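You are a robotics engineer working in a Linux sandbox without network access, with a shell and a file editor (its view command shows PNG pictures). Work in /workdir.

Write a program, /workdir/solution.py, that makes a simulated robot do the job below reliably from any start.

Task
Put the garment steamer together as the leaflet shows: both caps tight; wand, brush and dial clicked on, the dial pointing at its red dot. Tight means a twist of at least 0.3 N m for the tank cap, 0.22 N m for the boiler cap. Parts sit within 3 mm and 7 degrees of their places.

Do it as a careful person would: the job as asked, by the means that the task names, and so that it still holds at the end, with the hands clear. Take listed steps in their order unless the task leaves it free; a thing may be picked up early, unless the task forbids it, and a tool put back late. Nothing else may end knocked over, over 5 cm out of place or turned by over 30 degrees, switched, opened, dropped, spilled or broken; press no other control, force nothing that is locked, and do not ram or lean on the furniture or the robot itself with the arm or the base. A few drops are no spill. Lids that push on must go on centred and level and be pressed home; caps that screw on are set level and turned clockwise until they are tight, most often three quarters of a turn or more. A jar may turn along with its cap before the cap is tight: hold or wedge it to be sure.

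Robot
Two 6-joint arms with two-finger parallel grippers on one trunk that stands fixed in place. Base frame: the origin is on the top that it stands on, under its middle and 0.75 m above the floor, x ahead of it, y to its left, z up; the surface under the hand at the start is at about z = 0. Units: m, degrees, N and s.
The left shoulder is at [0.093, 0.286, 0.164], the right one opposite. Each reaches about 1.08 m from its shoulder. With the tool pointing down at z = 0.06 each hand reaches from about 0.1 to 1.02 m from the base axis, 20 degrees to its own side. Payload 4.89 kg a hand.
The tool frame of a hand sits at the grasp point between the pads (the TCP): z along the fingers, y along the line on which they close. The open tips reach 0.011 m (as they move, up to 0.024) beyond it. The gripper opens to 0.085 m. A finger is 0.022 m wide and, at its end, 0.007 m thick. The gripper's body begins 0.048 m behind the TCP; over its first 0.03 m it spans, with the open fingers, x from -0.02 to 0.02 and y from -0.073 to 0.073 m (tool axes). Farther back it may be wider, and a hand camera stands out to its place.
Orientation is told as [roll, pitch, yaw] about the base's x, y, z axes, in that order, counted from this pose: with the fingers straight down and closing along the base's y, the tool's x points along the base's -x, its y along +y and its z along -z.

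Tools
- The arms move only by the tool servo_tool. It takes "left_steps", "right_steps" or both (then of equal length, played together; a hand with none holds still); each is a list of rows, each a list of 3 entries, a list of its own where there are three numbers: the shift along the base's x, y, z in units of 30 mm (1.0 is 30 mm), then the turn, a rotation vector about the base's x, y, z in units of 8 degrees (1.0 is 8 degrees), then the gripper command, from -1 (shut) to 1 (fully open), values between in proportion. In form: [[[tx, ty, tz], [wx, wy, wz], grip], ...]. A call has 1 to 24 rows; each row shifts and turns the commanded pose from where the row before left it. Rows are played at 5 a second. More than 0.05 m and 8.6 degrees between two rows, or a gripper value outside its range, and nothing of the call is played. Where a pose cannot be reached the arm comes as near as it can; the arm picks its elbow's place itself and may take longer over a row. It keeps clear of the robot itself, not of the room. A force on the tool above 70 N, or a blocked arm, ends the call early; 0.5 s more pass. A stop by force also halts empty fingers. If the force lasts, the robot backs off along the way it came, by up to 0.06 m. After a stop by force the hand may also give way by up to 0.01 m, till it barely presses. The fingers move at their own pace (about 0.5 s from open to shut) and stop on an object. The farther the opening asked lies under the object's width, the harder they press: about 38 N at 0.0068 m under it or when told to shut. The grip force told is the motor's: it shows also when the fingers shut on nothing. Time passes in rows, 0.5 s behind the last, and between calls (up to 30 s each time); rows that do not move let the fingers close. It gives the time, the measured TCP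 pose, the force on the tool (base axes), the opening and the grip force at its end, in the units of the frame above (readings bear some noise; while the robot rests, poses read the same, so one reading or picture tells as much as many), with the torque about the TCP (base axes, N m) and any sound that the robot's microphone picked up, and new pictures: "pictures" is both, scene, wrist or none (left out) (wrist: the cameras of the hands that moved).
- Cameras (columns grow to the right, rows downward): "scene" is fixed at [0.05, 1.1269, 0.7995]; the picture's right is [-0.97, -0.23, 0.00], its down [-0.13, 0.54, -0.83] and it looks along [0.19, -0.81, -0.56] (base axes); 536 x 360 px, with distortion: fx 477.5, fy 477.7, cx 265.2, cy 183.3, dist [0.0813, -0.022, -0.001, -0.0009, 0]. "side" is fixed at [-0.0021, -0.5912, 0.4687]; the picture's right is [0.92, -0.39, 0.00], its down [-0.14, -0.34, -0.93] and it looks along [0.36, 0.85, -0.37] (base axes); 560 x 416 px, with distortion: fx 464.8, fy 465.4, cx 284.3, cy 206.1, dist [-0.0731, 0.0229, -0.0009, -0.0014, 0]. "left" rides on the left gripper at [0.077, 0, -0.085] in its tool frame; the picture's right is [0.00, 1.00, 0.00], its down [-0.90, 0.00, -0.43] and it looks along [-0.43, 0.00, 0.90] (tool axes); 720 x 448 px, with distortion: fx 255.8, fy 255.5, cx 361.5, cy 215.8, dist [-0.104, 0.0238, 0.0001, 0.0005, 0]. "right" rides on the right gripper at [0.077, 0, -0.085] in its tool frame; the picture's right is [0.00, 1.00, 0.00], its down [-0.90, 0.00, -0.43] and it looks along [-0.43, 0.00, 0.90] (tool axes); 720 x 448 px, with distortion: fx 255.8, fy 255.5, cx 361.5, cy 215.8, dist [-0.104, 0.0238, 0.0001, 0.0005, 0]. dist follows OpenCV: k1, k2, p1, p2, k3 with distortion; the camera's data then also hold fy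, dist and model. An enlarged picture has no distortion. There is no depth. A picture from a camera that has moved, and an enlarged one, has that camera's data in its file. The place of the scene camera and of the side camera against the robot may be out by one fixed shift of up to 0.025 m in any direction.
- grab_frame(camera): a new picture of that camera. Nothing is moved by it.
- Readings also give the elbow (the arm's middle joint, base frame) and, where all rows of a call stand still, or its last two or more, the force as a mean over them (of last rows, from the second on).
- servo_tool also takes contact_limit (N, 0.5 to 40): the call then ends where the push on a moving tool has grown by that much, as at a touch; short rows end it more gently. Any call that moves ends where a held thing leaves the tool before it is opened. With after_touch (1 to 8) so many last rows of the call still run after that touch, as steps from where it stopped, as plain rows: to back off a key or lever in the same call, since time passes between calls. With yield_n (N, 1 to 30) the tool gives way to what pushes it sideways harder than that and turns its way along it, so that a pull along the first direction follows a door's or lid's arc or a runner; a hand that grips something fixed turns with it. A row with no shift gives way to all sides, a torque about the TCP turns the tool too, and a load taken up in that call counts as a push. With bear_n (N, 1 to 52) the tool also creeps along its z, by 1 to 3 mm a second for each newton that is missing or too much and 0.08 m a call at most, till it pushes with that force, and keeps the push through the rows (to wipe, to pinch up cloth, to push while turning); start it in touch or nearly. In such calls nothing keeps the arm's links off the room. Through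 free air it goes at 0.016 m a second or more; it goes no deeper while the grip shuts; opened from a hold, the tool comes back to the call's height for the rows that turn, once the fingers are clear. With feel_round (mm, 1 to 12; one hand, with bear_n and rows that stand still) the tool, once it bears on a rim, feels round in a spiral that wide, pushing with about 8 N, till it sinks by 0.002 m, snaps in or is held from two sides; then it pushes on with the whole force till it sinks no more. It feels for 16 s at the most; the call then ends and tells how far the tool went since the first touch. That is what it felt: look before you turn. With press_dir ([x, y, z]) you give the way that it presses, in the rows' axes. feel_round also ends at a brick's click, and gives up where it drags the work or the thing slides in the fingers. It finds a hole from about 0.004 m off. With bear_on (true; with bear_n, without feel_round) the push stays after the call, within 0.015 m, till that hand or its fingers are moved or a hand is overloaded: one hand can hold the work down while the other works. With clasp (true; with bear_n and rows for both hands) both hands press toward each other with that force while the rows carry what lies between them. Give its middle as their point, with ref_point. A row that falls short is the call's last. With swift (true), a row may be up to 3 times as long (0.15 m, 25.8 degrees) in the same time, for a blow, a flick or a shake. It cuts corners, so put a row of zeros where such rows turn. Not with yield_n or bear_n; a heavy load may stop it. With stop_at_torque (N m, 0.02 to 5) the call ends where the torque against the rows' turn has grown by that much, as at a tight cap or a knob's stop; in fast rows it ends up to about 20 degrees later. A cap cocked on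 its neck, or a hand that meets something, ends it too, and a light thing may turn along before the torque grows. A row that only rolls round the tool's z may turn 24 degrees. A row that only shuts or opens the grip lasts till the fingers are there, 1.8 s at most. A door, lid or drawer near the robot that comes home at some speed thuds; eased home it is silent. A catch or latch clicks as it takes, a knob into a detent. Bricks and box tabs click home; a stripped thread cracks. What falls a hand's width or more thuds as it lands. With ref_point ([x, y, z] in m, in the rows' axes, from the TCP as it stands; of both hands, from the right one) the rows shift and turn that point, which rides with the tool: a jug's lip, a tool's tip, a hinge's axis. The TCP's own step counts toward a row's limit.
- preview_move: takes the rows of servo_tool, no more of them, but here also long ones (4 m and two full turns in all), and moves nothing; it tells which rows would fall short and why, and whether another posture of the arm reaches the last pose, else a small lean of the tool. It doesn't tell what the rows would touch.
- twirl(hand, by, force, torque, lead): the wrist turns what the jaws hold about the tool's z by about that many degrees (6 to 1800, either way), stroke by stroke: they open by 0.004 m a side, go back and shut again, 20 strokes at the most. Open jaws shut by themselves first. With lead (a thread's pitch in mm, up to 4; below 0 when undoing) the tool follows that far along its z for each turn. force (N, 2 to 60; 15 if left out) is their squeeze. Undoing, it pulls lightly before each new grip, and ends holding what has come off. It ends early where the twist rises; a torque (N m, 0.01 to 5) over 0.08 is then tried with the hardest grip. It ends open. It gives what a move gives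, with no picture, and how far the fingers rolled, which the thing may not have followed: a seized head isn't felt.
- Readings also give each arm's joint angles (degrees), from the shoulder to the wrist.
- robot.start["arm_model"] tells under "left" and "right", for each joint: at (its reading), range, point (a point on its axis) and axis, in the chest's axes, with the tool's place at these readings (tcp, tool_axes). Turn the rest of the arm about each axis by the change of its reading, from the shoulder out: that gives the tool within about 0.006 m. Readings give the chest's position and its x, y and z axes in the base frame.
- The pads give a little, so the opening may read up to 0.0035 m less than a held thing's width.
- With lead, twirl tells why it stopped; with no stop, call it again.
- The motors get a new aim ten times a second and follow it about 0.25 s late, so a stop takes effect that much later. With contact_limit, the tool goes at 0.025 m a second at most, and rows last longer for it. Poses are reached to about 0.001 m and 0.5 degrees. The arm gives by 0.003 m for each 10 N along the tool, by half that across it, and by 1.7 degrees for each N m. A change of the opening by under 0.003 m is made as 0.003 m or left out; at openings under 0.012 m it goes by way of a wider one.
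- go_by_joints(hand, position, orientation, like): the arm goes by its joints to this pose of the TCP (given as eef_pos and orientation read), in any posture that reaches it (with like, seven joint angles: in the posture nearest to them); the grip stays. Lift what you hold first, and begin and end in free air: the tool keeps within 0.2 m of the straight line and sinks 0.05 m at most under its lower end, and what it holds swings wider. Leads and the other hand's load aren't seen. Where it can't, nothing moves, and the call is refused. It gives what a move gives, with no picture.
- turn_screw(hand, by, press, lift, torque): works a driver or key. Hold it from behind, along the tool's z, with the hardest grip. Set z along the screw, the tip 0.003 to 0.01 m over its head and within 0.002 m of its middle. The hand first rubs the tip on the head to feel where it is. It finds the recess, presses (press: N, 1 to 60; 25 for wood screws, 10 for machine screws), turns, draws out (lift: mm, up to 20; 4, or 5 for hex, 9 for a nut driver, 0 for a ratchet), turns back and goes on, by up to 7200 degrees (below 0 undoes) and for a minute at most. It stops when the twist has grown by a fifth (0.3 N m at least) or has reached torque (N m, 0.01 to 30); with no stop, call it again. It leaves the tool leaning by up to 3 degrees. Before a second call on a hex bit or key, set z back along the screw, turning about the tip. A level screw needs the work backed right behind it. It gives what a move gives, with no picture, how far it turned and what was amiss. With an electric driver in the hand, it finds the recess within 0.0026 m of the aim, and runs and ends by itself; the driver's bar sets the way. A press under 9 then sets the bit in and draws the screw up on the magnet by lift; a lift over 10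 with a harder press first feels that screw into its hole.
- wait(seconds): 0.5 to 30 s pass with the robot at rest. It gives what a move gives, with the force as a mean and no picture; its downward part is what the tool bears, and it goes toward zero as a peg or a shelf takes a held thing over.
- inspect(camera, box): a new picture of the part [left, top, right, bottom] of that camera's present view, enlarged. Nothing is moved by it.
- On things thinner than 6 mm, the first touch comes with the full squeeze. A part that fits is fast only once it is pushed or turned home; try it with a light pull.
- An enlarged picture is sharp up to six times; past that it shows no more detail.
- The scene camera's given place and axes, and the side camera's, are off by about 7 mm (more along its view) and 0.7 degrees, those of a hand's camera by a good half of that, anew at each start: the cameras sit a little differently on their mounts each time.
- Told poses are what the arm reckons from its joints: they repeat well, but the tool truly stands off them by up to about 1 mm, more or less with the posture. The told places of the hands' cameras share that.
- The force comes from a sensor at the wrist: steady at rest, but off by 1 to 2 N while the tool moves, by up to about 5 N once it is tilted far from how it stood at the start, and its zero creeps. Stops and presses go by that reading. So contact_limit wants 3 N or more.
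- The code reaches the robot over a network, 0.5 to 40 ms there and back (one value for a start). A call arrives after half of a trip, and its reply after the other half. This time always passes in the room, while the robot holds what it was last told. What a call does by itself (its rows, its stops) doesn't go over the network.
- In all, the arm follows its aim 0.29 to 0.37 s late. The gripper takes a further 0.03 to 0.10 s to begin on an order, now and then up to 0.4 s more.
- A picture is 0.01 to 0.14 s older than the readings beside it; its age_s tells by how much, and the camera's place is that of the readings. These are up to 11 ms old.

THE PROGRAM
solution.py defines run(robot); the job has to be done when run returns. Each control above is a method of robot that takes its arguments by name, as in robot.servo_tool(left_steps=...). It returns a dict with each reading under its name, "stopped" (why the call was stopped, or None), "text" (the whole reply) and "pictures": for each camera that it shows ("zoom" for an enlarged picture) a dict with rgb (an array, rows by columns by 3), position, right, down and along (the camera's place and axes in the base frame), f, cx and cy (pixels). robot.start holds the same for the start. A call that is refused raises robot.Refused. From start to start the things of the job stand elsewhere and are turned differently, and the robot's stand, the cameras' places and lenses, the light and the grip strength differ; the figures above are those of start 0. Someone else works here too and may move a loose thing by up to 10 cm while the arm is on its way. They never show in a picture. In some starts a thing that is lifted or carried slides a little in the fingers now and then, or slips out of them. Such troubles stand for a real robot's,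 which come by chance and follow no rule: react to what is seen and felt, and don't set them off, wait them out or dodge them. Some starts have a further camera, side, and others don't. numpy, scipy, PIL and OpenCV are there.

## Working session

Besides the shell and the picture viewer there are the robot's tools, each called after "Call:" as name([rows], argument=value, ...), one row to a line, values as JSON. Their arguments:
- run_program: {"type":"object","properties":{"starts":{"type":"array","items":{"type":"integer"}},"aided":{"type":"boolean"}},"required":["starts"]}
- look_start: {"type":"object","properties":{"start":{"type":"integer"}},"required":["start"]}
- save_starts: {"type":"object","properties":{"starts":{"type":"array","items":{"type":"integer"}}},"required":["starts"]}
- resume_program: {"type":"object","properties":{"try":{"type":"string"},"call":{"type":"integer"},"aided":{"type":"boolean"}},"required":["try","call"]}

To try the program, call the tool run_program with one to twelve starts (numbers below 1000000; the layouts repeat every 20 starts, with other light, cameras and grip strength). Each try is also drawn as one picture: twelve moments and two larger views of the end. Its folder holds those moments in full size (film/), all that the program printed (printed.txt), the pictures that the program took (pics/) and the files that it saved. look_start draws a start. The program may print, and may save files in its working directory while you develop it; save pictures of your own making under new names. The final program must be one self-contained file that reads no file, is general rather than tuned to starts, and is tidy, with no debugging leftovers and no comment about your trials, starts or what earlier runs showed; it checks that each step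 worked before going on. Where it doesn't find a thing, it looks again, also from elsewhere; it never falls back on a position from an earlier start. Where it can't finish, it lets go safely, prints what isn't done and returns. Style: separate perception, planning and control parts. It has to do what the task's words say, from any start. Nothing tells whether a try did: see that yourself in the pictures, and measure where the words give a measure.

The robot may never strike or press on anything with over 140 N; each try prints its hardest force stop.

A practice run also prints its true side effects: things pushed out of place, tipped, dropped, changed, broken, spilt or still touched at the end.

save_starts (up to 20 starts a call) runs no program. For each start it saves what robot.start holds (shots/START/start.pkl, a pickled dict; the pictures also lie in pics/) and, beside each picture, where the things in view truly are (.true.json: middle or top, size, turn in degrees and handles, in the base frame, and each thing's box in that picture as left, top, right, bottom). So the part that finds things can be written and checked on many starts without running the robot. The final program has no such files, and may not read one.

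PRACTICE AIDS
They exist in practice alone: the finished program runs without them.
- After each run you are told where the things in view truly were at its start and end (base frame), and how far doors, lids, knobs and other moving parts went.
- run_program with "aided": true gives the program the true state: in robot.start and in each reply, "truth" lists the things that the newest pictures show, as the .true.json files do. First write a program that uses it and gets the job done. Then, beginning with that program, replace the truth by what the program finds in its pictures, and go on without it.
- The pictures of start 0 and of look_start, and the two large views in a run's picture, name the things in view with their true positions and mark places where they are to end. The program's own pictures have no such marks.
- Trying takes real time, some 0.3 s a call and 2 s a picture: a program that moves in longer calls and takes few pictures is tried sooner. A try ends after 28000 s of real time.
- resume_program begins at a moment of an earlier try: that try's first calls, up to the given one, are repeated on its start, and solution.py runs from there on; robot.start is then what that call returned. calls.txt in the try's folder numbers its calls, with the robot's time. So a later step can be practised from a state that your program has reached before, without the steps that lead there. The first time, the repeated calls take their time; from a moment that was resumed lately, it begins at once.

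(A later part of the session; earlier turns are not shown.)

```bash
cd /workdir/work/src; cat c_percept.py c_search.py c_scene.py
```

```text
# ------------------------------------------------------------------------------------------------
# Perception
# ------------------------------------------------------------------------------------------------

class View:
    """An enlarged, undistorted picture of the hand camera, with the hand and its load as they stood."""

    def __init__(self, picture, mount, hand):
        self.rgb = picture["rgb"]
        self.focal = np.array([picture["f"], picture.get("fy", picture["f"])])
        self.centre = np.array([picture["cx"], picture["cy"]])
        u, _, vt = np.linalg.svd(np.c_[picture["right"], picture["down"], picture["along"]])
        self.pose = shift(*picture["position"])
        self.pose[:3, :3] = u @ vt
        self.pose = self.pose @ mount
        self.hand = hand
        self.tones = cv2.GaussianBlur(16 * np.sqrt(self.rgb.astype(np.float32) + 8), (0, 0), 0.8)
        self.hsv = cv2.cvtColor(cv2.GaussianBlur(self.rgb.astype(np.float32) / 255, (0, 0), 1.2),
                                cv2.COLOR_RGB2HSV)

    @property
    def eye(self):
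        return self.pose[:3, 3]

    def pixels(self, points):
        local = apply(inv(self.pose), points)
        return local[..., :2] / np.maximum(local[..., 2:], MM) * self.focal + self.centre

    def inside(self, uv, margin=3):
        return np.all((uv > margin) & (uv < np.array(self.rgb.shape[1::-1]) - 1 - margin), axis=-1)

    def sees(self, points, bodies):
        """Which points are in the picture and hidden by neither the bodies nor the hand."""
        seen = self.inside(self.pixels(points))
        seen[seen] = unhidden(points[seen], self.eye, [*bodies, *self.hand])
        return seen


def sample(image, uv, method=cv2.INTER_LINEAR):
    grid = np.atleast_2d(uv[..., 0]).astype(np.float32), np.atleast_2d(uv[..., 1]).astype(np.float32)
    values = cv2.remap(image, *grid, method, borderMode=cv2.BORDER_REPLICATE)
    return values.reshape(uv.shape[:-1] + image.shape[2:])


RAY_STEPS = np.r_[np.geomspace(0.6, 12, 9), np.arange(15, 180, 3.0)] * MM


def unhidden(points, eye, bodies):
    """Which points have a free line of sight to the eye. A body is a shape and its pose."""
    length = np.linalg.norm(eye - points, axis=1, keepdims=True)
    rays = points[:, None] + unit(eye - points)[:, None] * np.minimum(RAY_STEPS, length)[..., None]
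    free = np.ones(len(points), bool)
    for shape, T in bodies:
        local = apply(inv(T), rays)
        near = np.all((local > shape.low - MM) & (local < shape.high + MM), axis=2) & free[:, None]
        if near.any():
            free[np.nonzero(near)[0][shape.distance(local[near]) < -0.03 * MM]] = False
    return free


def ramp(value, zero, one):
    return np.clip((value - zero) / (one - zero), 0, 1)


def likeness(hsv, colour):
    """How well pixels match one of the product's colours, from 0 to 1."""
    hue, saturation, value = hsv[..., 0], hsv[..., 1], hsv[..., 2]
    if colour == "black":
        return ramp(saturation, 0.5, 0.3) * ramp(value, 0.62, 0.45)
    if colour == "white":
        return ramp(saturation, 0.4, 0.25) * ramp(value, 0.2, 0.35)
    if colour == "metal":
        return ramp(saturation, 0.4, 0.25)
    middle, width, least = HUES[colour]
    return ramp(np.abs(wrap(hue - middle)), width + 10, width) * ramp(saturation, least - 0.12, least)


def colour_steps(view, uv, normal, reach):
    """Offsets (in pixels) and strengths (0 to 1) of the steps in colour along each normal."""
    offsets = np.arange(-reach - 2.0, reach + 2.5)
    line = uv[:, None] + normal[:, None] * offsets[:, None]
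    across = (normal[:, ::-1] * [1, -1])[:, None]
    profile = sum(sample(view.tones, line + across * side) for side in (-1.5, 0, 1.5)) / 3
    slope = np.linalg.norm(profile[:, 2:] - profile[:, :-2], axis=2) / 2
    before, here, after = slope[:, :-2], slope[:, 1:-1], slope[:, 2:]
    peak = (here > before) & (here >= after)
    between = 0.5 * (before - after) / np.minimum(before - 2 * here + after, -1e-6)
    return offsets[2:-2] + np.where(peak, between, 0), peak * here ** 2 / (here ** 2 + 16)


class EdgeMatch:
    """The edges of a shape that one view should show, and the steps in colour found near them."""

    def __init__(self, view, shape, T, others):
        points, tangents = shape.edges(apply(inv(T), view.eye))
        world = apply(T, points)
        sideways = np.linalg.norm(np.cross(unit(world - view.eye), tangents @ T[:3, :3].T), axis=1)
        seen = (sideways > 0.3) & view.sees(world, [(shape, T), *others])
        self.view, self.points, self.tangents = view, points[seen], tangents[seen]

    def measure(self, T, blur):
        """Looks within about `blur` of the edges at pose T. Offsets are kept in metres."""
        view = self.view
        self.world = apply(T, self.points)
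        uv = view.pixels(self.world)
        along = view.pixels(self.world + 1e-4 * self.tangents @ T[:3, :3].T) - uv
        normal = unit(along)[:, ::-1] * [1, -1]
        pixel = apply(inv(view.pose), self.world)[:, 2:] / view.focal[0]
        moved = np.stack([view.pixels(self.world + step) - uv for step in 1e-5 * np.eye(3)], axis=1)
        self.gradient = (moved * normal[:, None]).sum(2) * pixel / 1e-5
        self.blur = np.maximum(blur, 0.7 * pixel)
        offsets, self.strength = colour_steps(view, uv, normal, int(3 * (self.blur / pixel).mean()) + 2)
        self.offsets = offsets * pixel

    def slopes(self, frame):
        """How far each edge moves for shifts along and turns about the frame's axes."""
        lever = np.cross(self.world - frame[:3, 3], self.gradient)
        return np.c_[self.gradient @ frame[:3, :3], math.radians(1) * lever @ frame[:3, :3]]

    def support(self, moved=0.0):
        return self.strength * np.exp(-0.5 * ((self.offsets - moved) / self.blur) ** 2)


def fit(shape, T, views, others, spread, blurs, axes=None, mount_spread=None):
    """Moves the pose until the shape's edges lie on the pictures' edges.

    `spread` is how far the pose may be off (mm and degrees, along `axes`), and `blurs` how widely
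    each round searches (mm). With `mount_spread` the cameras' common error is corrected as well.
    """
    axes = np.eye(4) if axes is None else axes
    spread = np.r_[spread, np.zeros(6) if mount_spread is None else mount_spread] * np.tile([MM] * 3 + [1] * 3, 2)
    total = np.zeros(12)
    for count, blur in enumerate(blurs):
        if count % 3 == 0:
            matches = [EdgeMatch(view, shape, T, others) for view in views]
            matches = [match for match in matches if len(match.points) > 8]
        frame = axes.copy()
        frame[:3, 3] = apply(T, shape.middle)
        slopes = []
        for match in matches:
            match.measure(T, blur * MM)
            slopes.append(np.c_[match.slopes(frame), -match.slopes(match.view.pose)] * spread)
        step = np.zeros(12)
        for _ in range(6):
            matrix, vector = np.eye(12), -total
            for match, slope in zip(matches, slopes):
                support = match.support((slope @ step)[:, None])
                mass = support.sum(1)
                target = (support * match.offsets).sum(1) / (mass + 1e-9)
                weight = 0.1 * mass / (mass + 0.3) / match.blur[:, 0] ** 2
                matrix = matrix + slope.T @ (slope * weight[:, None])
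                vector = vector + slope.T @ (weight * target)
            step = np.linalg.solve(matrix, vector)
        total += step
        step = step * spread
        T = frame @ shift(*step[:3]) @ turn(*step[3:6]) @ inv(frame) @ T
        for view in views if mount_spread is not None else ():
            view.pose = view.pose @ shift(*step[6:9]) @ turn(*step[9:])
    return T


def agreement(shape, T, views, others):
    """How well the views show the shape at this pose, from 0 to 1; each counts by how much it sees."""
    painted = np.nonzero(shape.paint != "")[0]
    painted = painted[::len(painted) // 300 + 1]
    inner, paint = apply(T, shape.middle + 0.93 * (shape.skin[painted] - shape.middle)), shape.paint[painted]
    total, count = 0.0, 0
    for view in views:
        match = EdgeMatch(view, shape, T, others)
        if len(match.points) > 8:
            match.measure(T, shape.tolerance)
            seen = view.sees(apply(T, shape.skin[painted]), [(shape, T), *others])
            hsv = sample(view.hsv, view.pixels(inner), cv2.INTER_NEAREST)
            colours = [likeness(hsv[seen & (paint == c)], c).mean() for c in set(paint[seen])]
            total += match.support().max(1).sum() * ramp(np.mean(colours) if colours else 1.0, 0.1, 0.6)
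            count += len(match.points)
    return total / max(count, 40)


BLURS = (7, 5.5, 4, 3, 2, 1.4, 1, 0.7, 0.5, 0.35, 0.25, 0.25)
CONVINCING = 0.3    # agreement at which a close view confirms a pose
LIKELY = 0.4        # agreement at which a find among many guesses is believed
CERTAIN = 0.75      # agreement at which nothing better is looked for
UNDECIDED = 0.22    # contrast between that of marks and that of a plain face
MOUNT_SPREAD = (3, 3, 3, 0.6, 0.6, 0.6)


Finding = collections.namedtuple("Finding", "score pose")


def measure(shape, guess, views, others, spread, widest=2, **options):
    """How well the views agree with the fitted pose, and that pose."""
    T = fit(shape, guess, views, others, spread, [blur for blur in BLURS if blur <= widest], **options)
    return Finding(agreement(shape, T, views, others), T)


def best_of(findings):
    return max(findings, key=lambda finding: finding.score, default=Finding(0, None))


def plainest(plain, others):
    """The plain finding, unless it is doubtful and one of the others fits clearly better."""
    if plain.score > CERTAIN:
        return plain
    other = best_of(others)
    return other if other.score > max(plain.score + 0.1, CONVINCING) else plain


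def unevenness(view, points):
    """How much the picture varies over the points; an edge among them makes it large."""
    return np.linalg.norm(sample(view.tones, view.pixels(points)).std(0))


def mark_contrast(thing, T, view, others):
    """How clearly a view shows the thing's marks at this pose."""
    marks = thing.marks
    spots, normal = np.array(marks.spots) * MM, np.array(marks.normal)
    outside = apply(T, spots + MM * normal)
    seen = view.sees(outside, others)
    if unit(view.eye - outside.mean(0)) @ T[:3, :3] @ normal < 0.3 or seen.mean() < 0.5:
        return UNDECIDED
    places = spots[seen] + np.array([(0, 0, 0), *marks.beside])[:, None] * MM
    contrasts = []
    for error in itertools.product((-MM, 0, MM), repeat=3):
        level = sample(view.hsv, view.pixels(apply(T, places + error)), cv2.INTER_NEAREST)[..., marks.channel]
        contrasts.append(np.median(1 - level[0] / (level[1:].min(0) + 0.01)))
    return max(0, *contrasts)


def facing(thing, T, view, others):
    """Of the poses that look alike, the one that the marks speak for; None if the view cannot tell."""
    turns = np.array(thing.marks.turns)
    contrasts = np.array([mark_contrast(thing, T @ turn(z=angle), view, others) for angle in turns])
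    if np.ptp(contrasts) < 0.12:
        return None
    best = np.radians(turns[contrasts > contrasts.max() - np.ptp(contrasts) / 3])
    return T @ turn(z=heading((np.cos(best).sum(), np.sin(best).sum())))


class Planes:
    """Several views laid over each other on level planes, where all that has this height coincides."""

    CORNER, SIZE, CELL, LEVEL = np.array([0.0, -0.44]), (320, 510), 2 * MM, 3 * MM

    def __init__(self, views, blur):
        self.views, self.blur, self.maps = views, blur * MM / self.CELL, {}

    def _laid(self, view, image, height):
        """A view's image as it falls on the cells at a height; zero where the view does not reach."""
        cells = np.array([[0, self.CELL, self.CORNER[0]], [self.CELL, 0, self.CORNER[1]], [0, 0, height], [0, 0, 1]])
        lens = np.r_[np.c_[np.diag(view.focal), view.centre], [[0, 0, 1]]]
        return cv2.warpPerspective(image, lens @ inv(view.pose)[:3] @ cells, self.SIZE[::-1],
                                   flags=cv2.INTER_LINEAR | cv2.WARP_INVERSE_MAP)

    def _feature(self, view, height, colour):
        """A colour's likeness, or else the direction of edges as a complex number of twice its angle."""
        if colour:
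            return likeness(self._laid(view, view.hsv, height), colour)
        tones = self._laid(view, view.tones, height)
        dx, dy = (cv2.Sobel(tones, -1, k, 1 - k, ksize=1, scale=0.5) for k in (0, 1))
        xx, yy, xy = (cv2.transform(a * b, np.ones((1, 3))) for a, b in ((dx, dx), (dy, dy), (dx, dy)))
        return (xx - yy + 2j * xy) / (xx + yy + 60)

    def _map(self, level, colour):
        if (level, colour) not in self.maps:
            total, count = 0, 0
            for view in self.views:
                inside = self._laid(view, np.ones(view.rgb.shape[:2], np.float32), level * self.LEVEL)
                inside = cv2.erode(inside, np.ones((3, 3))) > 0.99
                total, count = total + self._feature(view, level * self.LEVEL, colour) * inside, count + inside
            mean = gaussian_filter(total / np.maximum(count, 1.5), self.blur)
            self.maps[level, colour] = np.pad(mean, 64).astype(np.float32 if colour else np.complex64)
        return self.maps[level, colour]

    def _mean(self, points, colour, weights):
        """For each cell, the weighted mean of a feature over the points, counted from that cell."""
        total = 0
        cells = np.round(points / [self.CELL, self.CELL, self.LEVEL]).astype(int) + [64, 64, 0]
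        for (i, j, level), weight in zip(cells, weights):
            total = total + weight * self._map(level, colour)[i:i + self.SIZE[0], j:j + self.SIZE[1]]
        return total.real / len(points)

    def scores(self, shape, rest, yaws):
        """For each yaw of a resting pose, how well the shape matches with its middle at each cell."""
        rest = shift(*-apply(rest, shape.middle)[:2]) @ rest
        above = 5 * UP
        edges, tangents = shape.edges(apply(inv(rest), above), 5 * MM)
        edges, tangents, skin = apply(rest, edges), tangents @ rest[:3, :3].T, apply(rest, shape.skin)
        level = np.nonzero((np.abs(tangents[:, 2]) < 0.3) & unhidden(edges, above, [(shape, rest)]))[0]
        level = level[::len(level) // 90 + 1]
        on_top = unhidden(skin + 0.3 * MM * UP, above, [(shape, rest @ shift(z=1e-5))])
        patches = {colour: skin[on_top & (shape.paint == colour)] for colour in set(shape.paint[on_top]) - {""}}
        for yaw in yaws:
            R = turn(z=yaw)
            directions = tangents[level] @ R[:3, :3].T
            normals = (-(directions[:, 0] - 1j * directions[:, 1]) ** 2).astype(np.complex64)
            score = np.maximum(self._mean(apply(R, edges[level]), None, normals), 0)
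            for colour, patch in patches.items():
                patch = patch[::len(patch) // 24 + 1]
                score *= 0.1 + self._mean(apply(R, patch), colour, itertools.repeat(1))
            yield R @ rest, score

    def candidates(self, shape, rest, count):
        """The likeliest poses of a shape that rests in a given way."""
        alike_all_round = shape.solids[0].round and abs(rest[2, 2]) > 0.99
        poses, best, choice = [], np.zeros(self.SIZE), np.zeros(self.SIZE, int)
        for pose, score in self.scores(shape, rest, [0] if alike_all_round else range(0, 360, 6)):
            choice[score > best] = len(poses)
            best = np.maximum(best, score)
            poses.append(pose)
        peaks = np.argwhere((best == maximum_filter(best, 9)) & (best > 0))
        peaks = peaks[np.argsort(-best[tuple(peaks.T)])[:count]]
        return [shift(*self.CORNER + self.CELL * peak) @ poses[choice[tuple(peak)]] for peak in peaks]


PLAY = (0.7, 0.7, 0.5, 0, 0, 0.7)  # how far a fitted part may stand off its seat, in mm and degrees
BASE_SPREAD = (5, 5, 0, 0, 0, 3)  # how far the base may stand from where it was first found
FREE_SPIN = 10  # how far a round part may be turned from where it is believed to point
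FLOORS = (3 * MM, 50 * MM)  # heights at which a part may lie: on the bench or a tray, and on the base


class Scene:
    """Where the things are believed to be, which are already fitted, and what the hand holds."""

    def __init__(self):
        self.poses, self.origins, self.fitted, self.faced, self.load = {}, {}, [], set(), None

    def bodies(self, *without):
        things = [(thing.shape, T) for thing, T in self.poses.items() if thing not in without]
        return things + [(thing.holder, T) for thing, T in self.origins.items() if thing.holder]

    def seat(self, part):
        return self.poses[part.host] @ part.on_host

    def put(self, thing, T):
        """Notes a thing's pose. The base and all that is fitted to it move as one."""
        if thing in self.fitted:
            return self.put(thing.host, T @ inv(thing.on_host))
        self.poses[thing] = T
        for part in self.fitted:
            self.poses[part] = self.seat(part)

    def forget(self, part):
        self.poses.pop(part, None)
        self.faced.discard(part)

    def lose_load(self):
        self.forget(self.load.part)
        self.load = None

    def misfit(self, part, T):
        """A pose against the part's seat: mm aside, mm above, and degrees tilted and turned."""
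        local = inv(self.seat(part)) @ T
        turned = abs(heading(local[:, 0])) if part.marks else 0
        return np.hypot(*local[:2, 3]) / MM, local[2, 3] / MM, tilt(local), turned

    def ready_for(self, part):
        return part.host is BASE or part.host in self.fitted

    def engaged(self, part, T):
        """Whether the part has gone on as far as it does before it is fastened."""
        if not self.ready_for(part):
            return False
        aside, above, tilted, turned = self.misfit(part, T)
        return aside < 2.8 and -3 < above < part.loose + 2.5 and tilted < 6 and (part.round or turned < 6)

    def aligned(self, part, T):
        """Whether the part is engaged and points the right way."""
        return self.engaged(part, T) and self.misfit(part, T)[3] < 5

    def _settle(self, part, guess, views, widest):
        """Refines a loose part's pose; one that is nearly upright is taken to lean only on good evidence."""
        fitting = functools.partial(measure, part.shape, views=views, others=self.bodies(part), widest=widest)
        plain = levelled(guess, part.shape.middle) if tilt(guess) < 20 else guess
        spin = FREE_SPIN if part.round else 3
        leaning = (fitting(guess, spread=(3, 3, 3, lean, lean, spin)) for lean in (5,))
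        return plainest(fitting(plain, spread=(3, 3, 3, 0, 0, spin)), leaning)

    def confirm(self, part, views):
        """Measures a loose part near its believed pose; forgets it unless the last view shows it there."""
        self.poses[part] = self._settle(part, self.poses[part], views, 2).pose
        if agreement(part.shape, self.poses[part], views[-1:], self.bodies(part)) < CONVINCING:
            self.forget(part)
        return part in self.poses

    def confirm_host(self, host, views):
        """Measures the steamer as a whole and then its host part; tells whether the last view shows it."""
        whole, others = assembly(len(self.fitted)), self.bodies(BASE, *self.fitted)
        fitting = functools.partial(measure, whole, views=views, others=others)
        guess = raised(self.poses[BASE], -self.poses[BASE][2, 3])
        dragged = (fitting(guess @ turn(z=angle), spread=(6, 6, 1, 0, 0, 4), widest=4) for angle in (0, -7, -14))
        T = plainest(fitting(guess, spread=(3, 3, 1, 0, 0, 2)), dragged).pose
        if agreement(whole, T, views[-1:], others) < CONVINCING:
            return False
        self.put(BASE, T)
        self.put(host, measure(host.shape, self.poses[host], views, self.bodies(host), PLAY, 1).pose)
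        return True

    def confirm_seated(self, part, views):
        """Whether the views show the part home on its host."""
        self.poses[part] = self.seat(part)
        self.confirm_host(part.host, views)
        self.poses[part] = self.seat(part)
        if self.confirm(part, views) and part.round and part.marks:
            self.face(part, views[-1])
            self.confirm(part, views)
        T = self.poses.get(part)
        return T is not None and self.aligned(part, T) and self.misfit(part, T)[1] < 2.2

    def face(self, part, view):
        """Tells the part's front from its back if the view allows."""
        T = facing(part, self.poses[part], view, self.bodies(part))
        if T is not None:
            self.poses[part] = T
            self.faced.add(part)

    def measure_load(self, view, gap):
        """Notes how the load sits in the fingers: it may have rolled, slid down or swung."""
        load, tool = self.load, view.hand[0][1]
        squashed = tool @ np.diag([1, min(1, gap / (load.grip.width * MM)) if load.grip.soft else 1, 1, 1])
        bare = copy.copy(view)
        bare.hand = view.hand[:1]
        spin = (FREE_SPIN if load.part.round else 1) if load.part.marks and load.rest is None else 0

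        def measured(down, swing, spread, widest):
            guess = squashed @ shift(z=down * MM) @ turn(y=swing) @ load.pose
            return measure(load.part.shape, guess, [bare], [], (*spread, spin), widest, axes=tool)

        rolled = measured(0, 0, (0.7, 0.3, 0, 0, 0), 1)
        slid = plainest(rolled, (measured(down, 0, (2, 0.4, 4, 0, 0), 2) for down in (0, 4, 8, 13)))
        swung = plainest(slid, (measured(down, swing, (2, 0.4, 4, 0, 3), 2) for down in (0, 5) for swing in (-6, 0, 6)))
        if swung.score > LIKELY:
            load.pose = inv(squashed) @ swung.pose

    def calibrate(self, views):
        """Fits the base and the camera's mount together; returns the mount's correction, or None."""
        told = views[0].pose
        for _ in range(2):
            self.put(BASE, fit(BASE.shape, self.poses[BASE], views, [], BASE_SPREAD, BLURS, mount_spread=MOUNT_SPREAD))
        agreed = all(agreement(BASE.shape, self.poses[BASE], [view], []) > CONVINCING for view in views[-4:])
        return inv(told) @ views[0].pose if agreed else None

    def find_base(self, views):
        """Looks for the base in views whose cameras may still be a little off."""
        whole = assembly(len(self.fitted))
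        best = best_of(measure(whole, guess, [copy.copy(view) for view in views], [], BASE_SPREAD, 4,
                               mount_spread=MOUNT_SPREAD)
                       for guess in Planes(views, 3).candidates(whole, np.eye(4), 3))
        if best.score > LIKELY:
            self.put(BASE, best.pose)
        return best.score > LIKELY

    def find_parts(self, views, wanted):
        """Checks each loose part's place against the views, and looks for those that are not there.

        The wanted part may have fallen, so it is looked for in every way that it can lie.
        """
        loose = [part for part in STEPS if part not in self.fitted and not (self.load and self.load.part is part)]
        for part in loose:
            if part in self.poses and self._judge(part, self.poses[part], views).score < LIKELY:
                self.forget(part)
        planes = Planes(views, 1.5)
        for part in sorted(loose, key=lambda part: part is wanted):
            if part not in self.poses:
                guesses = planes.candidates(part.shape, shift(z=FLOORS[0]), 4)
                if part is wanted:
                    guesses += self._fallen(part, planes)
                best = best_of(self._judge(part, guess, views) for guess in guesses)
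                if best.score > LIKELY:
                    self.poses[part] = best.pose

    def _fallen(self, part, planes):
        """Guesses at a part that lies anyhow, or has fallen onto its seat."""
        rests = [raised(rest, floor) for floor in FLOORS for rest in part.rests][1:]
        guesses = [guess for rest in rests for guess in planes.candidates(part.shape, rest, 8)]
        for height in np.arange(0, part.entry, 7) * MM if self.ready_for(part) else ():
            leans = [turn(z=angle) @ turn(x=lean) for lean in (15, 35) for angle in range(0, 360, 45) if part.grip.soft]
            guesses += [self.seat(part) @ shift(z=height) @ lean for lean in (np.eye(4), *leans)]
        return guesses

    def _judge(self, part, guess, views):
        """Refines a guess and rates it; a pose inside another thing counts for nothing."""
        score, T = self._settle(part, guess, views, 3)
        points = apply(T, part.shape.skin)
        inside = any((other.shape.distance(apply(inv(pose), points)) < -2 * MM).mean() > 0.05
                     for other, pose in self.poses.items() if other is not part)
        return Finding(0 if inside and not self.engaged(part, T) else score, T)
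```

```bash
cd /workdir/work/src; cat d_plan.py e_control.py
```

```text
# ------------------------------------------------------------------------------------------------
# Planning
# ------------------------------------------------------------------------------------------------

LEAN = 56  # how far the hand may lean from straight down


class Trouble(Exception):
    """A step did not go as planned."""


class Wrist:
    """Ties a pose of the tool to the places of the wrist's joints and to the last one's angle, its roll."""

    RANGE = 168
    RADIUS = 0.065

    def __init__(self, start, side):
        model = start["arm_model"][side]
        points, along = np.array(model["point"]), np.array(model["tool_axes"][2])
        self.length = (model["tcp"] - points[-2]) @ along
        centre = model["tcp"] - self.length * along
        self.offset = (centre - points[0]) @ model["axis"][1]
        self.links = np.linalg.norm(points[-2] - centre), (points[-3] - points[-2]) @ model["axis"][1]
        self.column = (start["chest position"] + points[0]) * [1, 1, 0]

    def _axes(self, position, along):
        """The axis of the elbow, and the tool's x at no roll."""
        centre = position - self.length * along - self.column
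        pan = heading(centre) - math.degrees(math.asin(np.clip(self.offset / np.hypot(*centre[:2]), -1, 1)))
        elbow = turn(z=pan)[:3, 1]
        return elbow, unit(np.cross(elbow, along))

    def pose(self, position, along, roll):
        x = self._axes(position, along)[1]
        T = shift(*position)
        T[:3, :3] = np.c_[x, np.cross(along, x), along]
        return T @ turn(z=roll)

    def roll(self, T):
        return heading((inv(self.pose(T[:3, 3], T[:3, 2], 0)) @ T)[:, 0])

    def joints(self, T):
        """Points along the middle of the wrist's housings."""
        elbow, x = self._axes(T[:3, 3], T[:3, 2])
        steps = [T[:3, 3] - self.length * T[:3, 2], *[self.links[0] / 2 * x] * 2, *[self.links[1] / 2 * elbow] * 2]
        return np.cumsum(steps, axis=0)

    def between(self, start, goal, shares):
        """Poses on the straight way from start to goal, along which the last joint stays in range."""
        first, last = self.roll(start), self.roll(goal)
        mixes = ((share, start + share * (goal - start)) for share in shares)
        return [self.pose(T[:3, 3], unit(T[:3, 2]), first + share * (last - first)) for share, T in mixes]

    def swung(self, pan, reach, height):
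        """The pose, fingers down, with the whole arm swung round to `pan`."""
        return shift(*self.column) @ turn(z=pan) @ shift(reach, self.offset, height) @ DOWN


class Planner:
    """Chooses holds, viewpoints and routes that keep clear of what is known to stand about."""

    BACK = 0.555      # the boxes at the back of the bench begin here
    CLUTTER = 0.12    # to the sides of the job's things, other things may pile up this high
    RIM = 0.01        # the height of the trays' rims
    CEILING = 0.38
    TRUNK = 0.09      # the robot's own trunk ends here
    BENCH = tuple(itertools.product((0.2, 0.33, 0.45), (0.0, 0.1, 0.19)))  # places between the trays

    def __init__(self, scene, wrist):
        self.scene, self.wrist = scene, wrist
        self.blocked = []  # poses of the tool at which the fingers met something unforeseen

    def _room(self, points, without):
        """How far points keep from the things and from the bounds of the work area."""
        bodies = self.scene.bodies()
        x, y, z = points.T
        farthest, across = [T[0, 3] + 0.03 for _, T in bodies], [T[1, 3] for _, T in bodies] or [0]
        outside = np.maximum(min(across) - y, y - max(across)) - 0.06
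        least = min(max([self.BACK, *farthest]) - x.max(), (z - np.minimum(outside, self.CLUTTER)).min())
        for shape, T in self.scene.bodies(without):
            local = apply(inv(T), points)
            near = np.all((local > shape.low - 0.08) & (local < shape.high + 0.08), axis=1)
            if near.any():
                least = min(least, shape.distance(local[near]).min())
        return least

    def clearance(self, tool, gap, handled=None):
        """How much room the hand and its load have. At a part that is `handled`, the fingers may come low."""
        points, load = [gripper(gap).skin, CAMERA_BODY.skin], self.scene.load
        if load and not handled:
            points.append(apply(load.pose, load.part.shape.skin))
        points, joints = apply(tool, np.concatenate(points)), self.wrist.joints(tool)
        lowest = CAMERA_BODY.lowest(tool) if handled else points[:, 2].min()
        least = min(self._room(points, handled), lowest - self.RIM)
        if tilt(tool) < 170:
            room = min(self._room(joints, None), joints[:, 2].min() - self.RIM, joints[:, 0].min() - self.TRUNK)
            least = min(least, room - Wrist.RADIUS)
        return least

    def clear_above(self, tool, gap):
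        """The pose, raised until the hand is free there."""
        for height in np.arange(0, max(self.CEILING - tool[2, 3], MM), 0.01):
            if self.clearance(raised(tool, height), gap) > 15 * MM:
                return raised(tool, height)
        return None

    def route(self, start, goal, gap):
        """Up, across and down again, no higher than is needed."""
        length = np.linalg.norm((goal - start)[:2, 3])
        swing = abs(self.wrist.roll(goal) - self.wrist.roll(start)) + angle_between(start[:3, 2], goal[:3, 2])
        if length < 5 * MM and swing < 3:
            return [goal]
        shares = np.linspace(0, 1, int(length / 0.012 + swing / 8) + 2)
        for level in np.arange(max(start[2, 3], goal[2, 3], 0.06), self.CEILING, 0.01):
            ends = [raised(T, level - T[2, 3]) for T in (start, goal)]
            needed = min([12 * MM] + [self.clearance(raised(T, 0.5), gap) - MM for T in ends])
            if all(self.clearance(T, gap) > needed for T in self.wrist.between(*ends, shares)):
                return [end for end, T in zip(ends, (start, goal)) if level > T[2, 3] + MM] + [goal]
        raise Trouble("there is no free way")

    def vantage(self, point, azimuth, back, height, gap):
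        """A free pose with the camera `height` over a point and `back` from it towards `azimuth`."""
        for swerve, nearer in itertools.product((0, 20, -20, 45, -45, 90, -90, 180), (0, 0.04)):
            tool = shift(*point) @ turn(z=azimuth + swerve) @ shift(back, 0, height) @ turn(x=180) @ shift(*-CAMERA_AT)
            tool = shift(x=-nearer) @ tool
            if abs(self.wrist.roll(tool)) < Wrist.RANGE and (free := self.clear_above(tool, gap)) is not None:
                return free
        raise Trouble("there is no free place to look from")

    def _merit(self, hold, T, roll):
        """Rates the hand's pose at a part that is at T, by its clearance and the wrist's way from `roll`."""
        tool, gap = hold.tool_at(T), hold.grip.open_gap
        if abs(self.wrist.roll(tool)) > Wrist.RANGE or tilt(tool) < 180 - LEAN:
            return -np.inf
        near = stand_off(hold, T)
        least = np.inf
        for pose in tool, (tool + near) / 2, near, raised(near, 0.03), raised(near, 0.07):
            least = min(least, self.clearance(pose, gap, hold.part))
            if least < 2 * MM:
                return -np.inf
        blocked = sum(np.linalg.norm((tool - other)[:3, 3]) < 15 * MM and abs(tool[:3, 1] @ other[:3, 1]) > 0.85
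                      and angle_between(tool[:3, 2], other[:3, 2]) < 10 for other in self.blocked)
        return min(least / MM, 14) - abs(self.wrist.roll(tool) - roll) / 40 - 30 * blocked

    def hold(self, part, tool, doubt=None):
        """The best way to take a part, to fit it if it stands upright or else to turn it over; or None.

        `doubt` rates the ground under fingertips that come down lower than a tray's rim.
        """
        T, grip = self.scene.poses[part], part.grip
        holds = [Hold(part, grip, inv(frame @ DOWN @ shift(z=-tip_reach(grip.held_gap)))) for frame in grip.frames()]
        if tilt(T) > 170 and not part.pinches:
            T = self.scene.poses[part] = T @ shift(z=part.shape.high[2]) @ turn(x=180)

        def merit(hold):
            taking = hold.tool_at(T)
            rating = self._merit(hold, T, self.wrist.roll(tool))
            if doubt and rating > -np.inf and gripper(grip.held_gap).lowest(taking) < self.RIM - 2 * MM:
                rating -= sum(doubt(apply(taking, footprint(grip, side))) for side in (-1, 1))
            if part.marks and rating > -np.inf:
                rating += self._merit(hold, self.scene.seat(part), self.wrist.roll(taking))
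            return rating

        return best_by(merit, holds) or self._turning_hold(part, T, self.wrist.roll(tool))

    def _turning_hold(self, part, T, roll):
        """A hold that sets a fallen part upright, or else lays it where that can be done next."""
        holds = pinch_holds(part, T)
        merits = [self._merit(hold, T, roll) + 40 * hold.rights + hold.depth / MM / 2 for hold in holds]
        ranked = (holds[i] for i in np.argsort(merits)[::-1] if merits[i] > -np.inf)
        return next((hold for hold in ranked if self._leads_on(hold, T)), None)

    def _leads_on(self, hold, T):
        """Whether a part that is taken at T can be brought to where its hold says."""
        if hold.rest is None:
            return any(self._merit(hold, self.scene.seat(hold.part) @ spin, 0) > -np.inf for spin in hold.part.spins)
        return any(merit > -np.inf for merit, _ in self._landings(hold, T))

    def _spots(self, part, T):
        """Level places: where things stood, the bench away from the trays, and the tank's socket."""
        scene = self.scene
        on_trays = [scene.origins.get(other, scene.poses.get(other, T))[:2, 3] for other in STEPS]
        spots = [shift(*origin[:3, 3]) for other, origin in scene.origins.items() if not other.holder]
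        spots += [shift(*xy) for xy in self.BENCH if np.linalg.norm(np.subtract(on_trays, xy), axis=1).min() > 0.09]
        return spots if TANK in scene.fitted or part is TANK else [*spots, scene.seat(TANK)]

    def _landings(self, hold, T):
        """The free poses in which a held part could be put down as its hold says, each with its merit."""
        part, roll = hold.part, self.wrist.roll(hold.tool_at(T))
        rest = shift(*-apply(hold.rest, part.shape.middle)[:2]) @ hold.rest
        sequels = [later for later in ([] if hold.rights else pinch_holds(part, rest))
                   if later.rights and self._leads_on(later, T)]
        for spot, yaw in itertools.product(self._spots(part, T), range(0, 360, 30)):
            pose = spot @ turn(z=yaw) @ rest
            room = self._room(apply(raised(pose, 12 * MM), part.shape.skin), part)
            merit = self._merit(hold, pose, roll) + min(room / MM, 40) / 4 if room > 6 * MM else -np.inf
            if merit > -np.inf and not hold.rights:
                merit += max((self._merit(later, pose, roll) for later in sequels), default=-np.inf)
            yield merit, pose

    def landing(self, hold, T):
        """The best pose in which to put down a held part that is now at T."""
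        merit, pose = max(self._landings(hold, T), key=lambda landing: landing[0], default=(-np.inf, None))
        if merit == -np.inf:
            raise Trouble("there is no room to put it down")
        return pose

    def spin(self, tool):
        """The turn about its seat with which the load is best put on; a cap is left room to be screwed."""
        load, part = self.scene.load, self.scene.load.part
        roll = -Wrist.RANGE if part.twist else self.wrist.roll(tool)
        best = best_by(lambda spin: self._merit(load, self.scene.seat(part) @ spin, roll), part.spins)
        if best is None:
            load.rest = np.eye(4)
            raise Trouble("its seat cannot be reached with this hold")
        return best


def best_by(merit, options):
    """The option with the highest merit; None if there is none that will do."""
    merits = [merit(option) for option in options]
    return options[int(np.argmax(merits))] if max(merits, default=-np.inf) > -np.inf else None


def pinch_holds(part, T):
    """The holds on a part that lies at T, each with a rest in which the hand could put it down again."""
    holds = []
    for grip in part.pinches:
        level = [frame for frame in grip.frames() if abs((T @ frame)[2, 1]) < (0.14 if part.round else 0.3)]
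        for frame, lean in itertools.product(level[::len(level) // 12 + 1], range(0, 360, 9)):
            tips = frame @ turn(y=lean) @ DOWN
            spin = turn(z=-heading(frame[:, 0])) if part.round else np.eye(4)
            for rest in (rest @ spin for rest in part.rests):
                leans = 180 - tilt(T @ tips), 180 - tilt(rest @ tips)
                turned = angle_between(rest[2, :3], T[2, :3]) > 45
                if max(leans) < (LEAN if turned else 23) and tilt(rest) < 135:
                    holds += deepest(Hold(part, grip, inv(tips), rest), T)
    return [dataclasses.replace(hold, rest=None) if hold.rights and not part.stands else hold for hold in holds]


def deepest(hold, T):
    """The hold, given for the fingertips, as deep as the part and the floor allow; none if none does."""
    shape, grip = hold.part.shape, hold.grip
    shut, opened = gripper(grip.held_gap), gripper(grip.open_gap)
    for deeper in np.arange(12, -4, -2) * MM:
        trial = dataclasses.replace(hold, pose=shift(z=tip_reach(grip.held_gap) - deeper) @ hold.pose)
        way = (shift(z=back) @ trial.pose for back in np.linspace(0, trial.depth, 5))
        if (shut.lowest(trial.tool_at(T)) > shape.lowest(T) + MM and shut.lowest(trial.tool_at(hold.rest)) > MM
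                and all(opened.distance(apply(pose, shape.skin)).min() > 0.5 * MM for pose in way)):
            return [trial]
    return []


def stand_off(hold, T):
    """The tool's pose with the fingertips drawn back clear of a part at T."""
    return hold.tool_at(T) @ shift(z=-hold.depth - 12 * MM)


def footprint(grip, side):
    """The points, in the tool frame, over which a fingertip comes down and closes."""
    across = side * np.linspace((grip.width / 2 + 2) * MM, grip.open_gap / 2 + 11 * MM, 24)
    return np.array(list(itertools.product(np.linspace(-13, 13, 14) * MM, across, [tip_reach(grip.held_gap)])))


# ------------------------------------------------------------------------------------------------
# Control
# ------------------------------------------------------------------------------------------------

class Arm:
    """One arm: its `pose` as measured, and its `aim`, from which the rows of a move are counted."""

    def __init__(self, robot, side):
        self.robot, self.side = robot, side
        self.wrist = Wrist(robot.start, side)
        self.opening, self.clicked = FULL_GAP, False
        self._read(robot.start)

    def _read(self, reply):
        self.pose = shift(*reply[f"{self.side}_eef_pos"])
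        self.pose[:3, :3] = Rotation.from_euler("xyz", reply[f"{self.side}_orientation"], degrees=True).as_matrix()
        self.pose = self.aim = self.pose @ DOWN
        self.gap, self.gripping = reply[f"{self.side}_finger_gap"], reply[f"{self.side}_gripper_force"] > 0.6
        self.stopped, self.text = reply["stopped"], reply["text"]
        self.slipped = "left the tool" in self.text
        self.clicked |= any(line.startswith("heard") and ("snap" in line or "click" in line)
                            for line in self.text.splitlines())

    def _call(self, control, **arguments):
        try:
            self._read(control(**arguments))
        except self.robot.Refused as refusal:
            raise Trouble(str(refusal)) from refusal

    def _play(self, steps, goal=None, **options):
        """Plays steps, each a shift and a rotation vector, until they end at `goal` or are stopped."""
        grip = float(np.clip(2 * self.opening / FULL_GAP - 1, -1, 1))
        rows = [[(step[:3] / 0.03).tolist(), (step[3:] / 8).tolist(), grip] for step in steps]
        for first in range(0, len(rows), 24):
            self._call(self.robot.servo_tool, **{f"{self.side}_steps": rows[first:first + 24]}, **options)
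            if self.stopped:
                return
        if goal is not None:
            self.aim = goal

    def _steps(self, goal, stride, ramp_rows):
        """The fewest steps to the goal that are short enough, with gentle ends."""
        for count in itertools.count(1):
            sizes = np.minimum(np.minimum(np.arange(count) + 1, count - np.arange(count)), ramp_rows)
            poses = [self.aim, *self.wrist.between(self.aim, goal, np.cumsum(sizes) / sizes.sum())]
            steps = np.array([np.r_[(b - a)[:3, 3], rotation_vector(b @ inv(a))] for a, b in zip(poses, poses[1:])])
            if np.linalg.norm(steps[:, :3], axis=1).max() <= stride and np.linalg.norm(steps[:, 3:], axis=1).max() < 8.4:
                return steps

    def move(self, goal, stride=45 * MM):
        far = np.linalg.norm((goal - self.aim)[:2, 3]) > 0.02
        self._play(self._steps(goal, stride, 2), goal)
        if self.stopped:
            raise Trouble(self.stopped)
        if np.linalg.norm((goal - self.pose)[:3, 3]) > 15 * MM:
            raise Trouble("the arm fell short of its aim")
        if far:  # The joints' scatter averages out; a lasting offset is taken up by degrees.
            self.aim = self.wrist.between(goal, self.pose, [0.3])[0]

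    def lift(self, height, stride=45 * MM):
        self.move(raised(self.aim, height), stride)

    def probe(self, goal, force, stride=4 * MM):
        """Moves until the goal is reached or something pushes back; tells whether something did."""
        self._play(self._steps(goal, stride, 1), goal, contact_limit=force)
        if self.stopped and "as much as was asked" not in self.stopped:
            raise Trouble(self.stopped)
        return bool(self.stopped)

    def feel_in(self, force):
        self._play([np.zeros(6)] * 2, bear_n=force, feel_round=4, press_dir=[0, 0, -1])

    def set_opening(self, opening):
        if abs(opening - self.opening) > MM:
            self.opening = opening
            self._play([np.zeros(6)], self.aim)

    def start_thread(self, angle):
        """Turns clockwise under a light push."""
        self._play([np.r_[0, 0, 0, 12 * self.pose[:3, 2]]] * int(angle / 12), bear_n=6, stop_at_torque=0.15)

    def tighten(self, twist, pitch):
        """Screws on, stroke by stroke; tells whether the twist was reached."""
        self._call(self.robot.twirl, hand=self.side, by=1200, force=25, torque=twist, lead=pitch)
        self.opening = self.gap
        return "rose to the torque" in self.text


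class Camera:
    """The hand camera, and the correction that its told place needs."""

    def __init__(self, robot, arm):
        self.robot, self.arm = robot, arm
        self.wide = View(robot.start["pictures"][arm.side], np.eye(4), None)
        self.on_tool = inv(arm.pose) @ self.wide.pose
        self.mount = np.eye(4)

    def view(self, points, load):
        """An enlarged picture that holds the points, or else all that lies before the fingers."""
        size = np.array(self.wide.rgb.shape[1::-1])
        low, high = np.array([0.19, 0]) * size, np.array([0.81, 0.62]) * size
        if points is not None:
            self.wide.pose = self.arm.pose @ self.on_tool
            uv = np.clip(self.wide.pixels(points), 0, size)
            low, high = uv.min(0), uv.max(0)
        half = size / 2 * np.clip(((high - low) / size).max(), 1 / 6, 0.8)
        middle = np.clip((low + high) / 2, half, size - half)
        box = [int(v) for v in (*(middle - half), *(middle + half))]
        picture = self.robot.inspect(camera=self.arm.side, box=box)["pictures"]["zoom"]
        held = [(load.part.shape, self.arm.pose @ load.pose)] if load else []
        return View(picture, self.mount, [(gripper(self.arm.gap), self.arm.pose), *held])
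```

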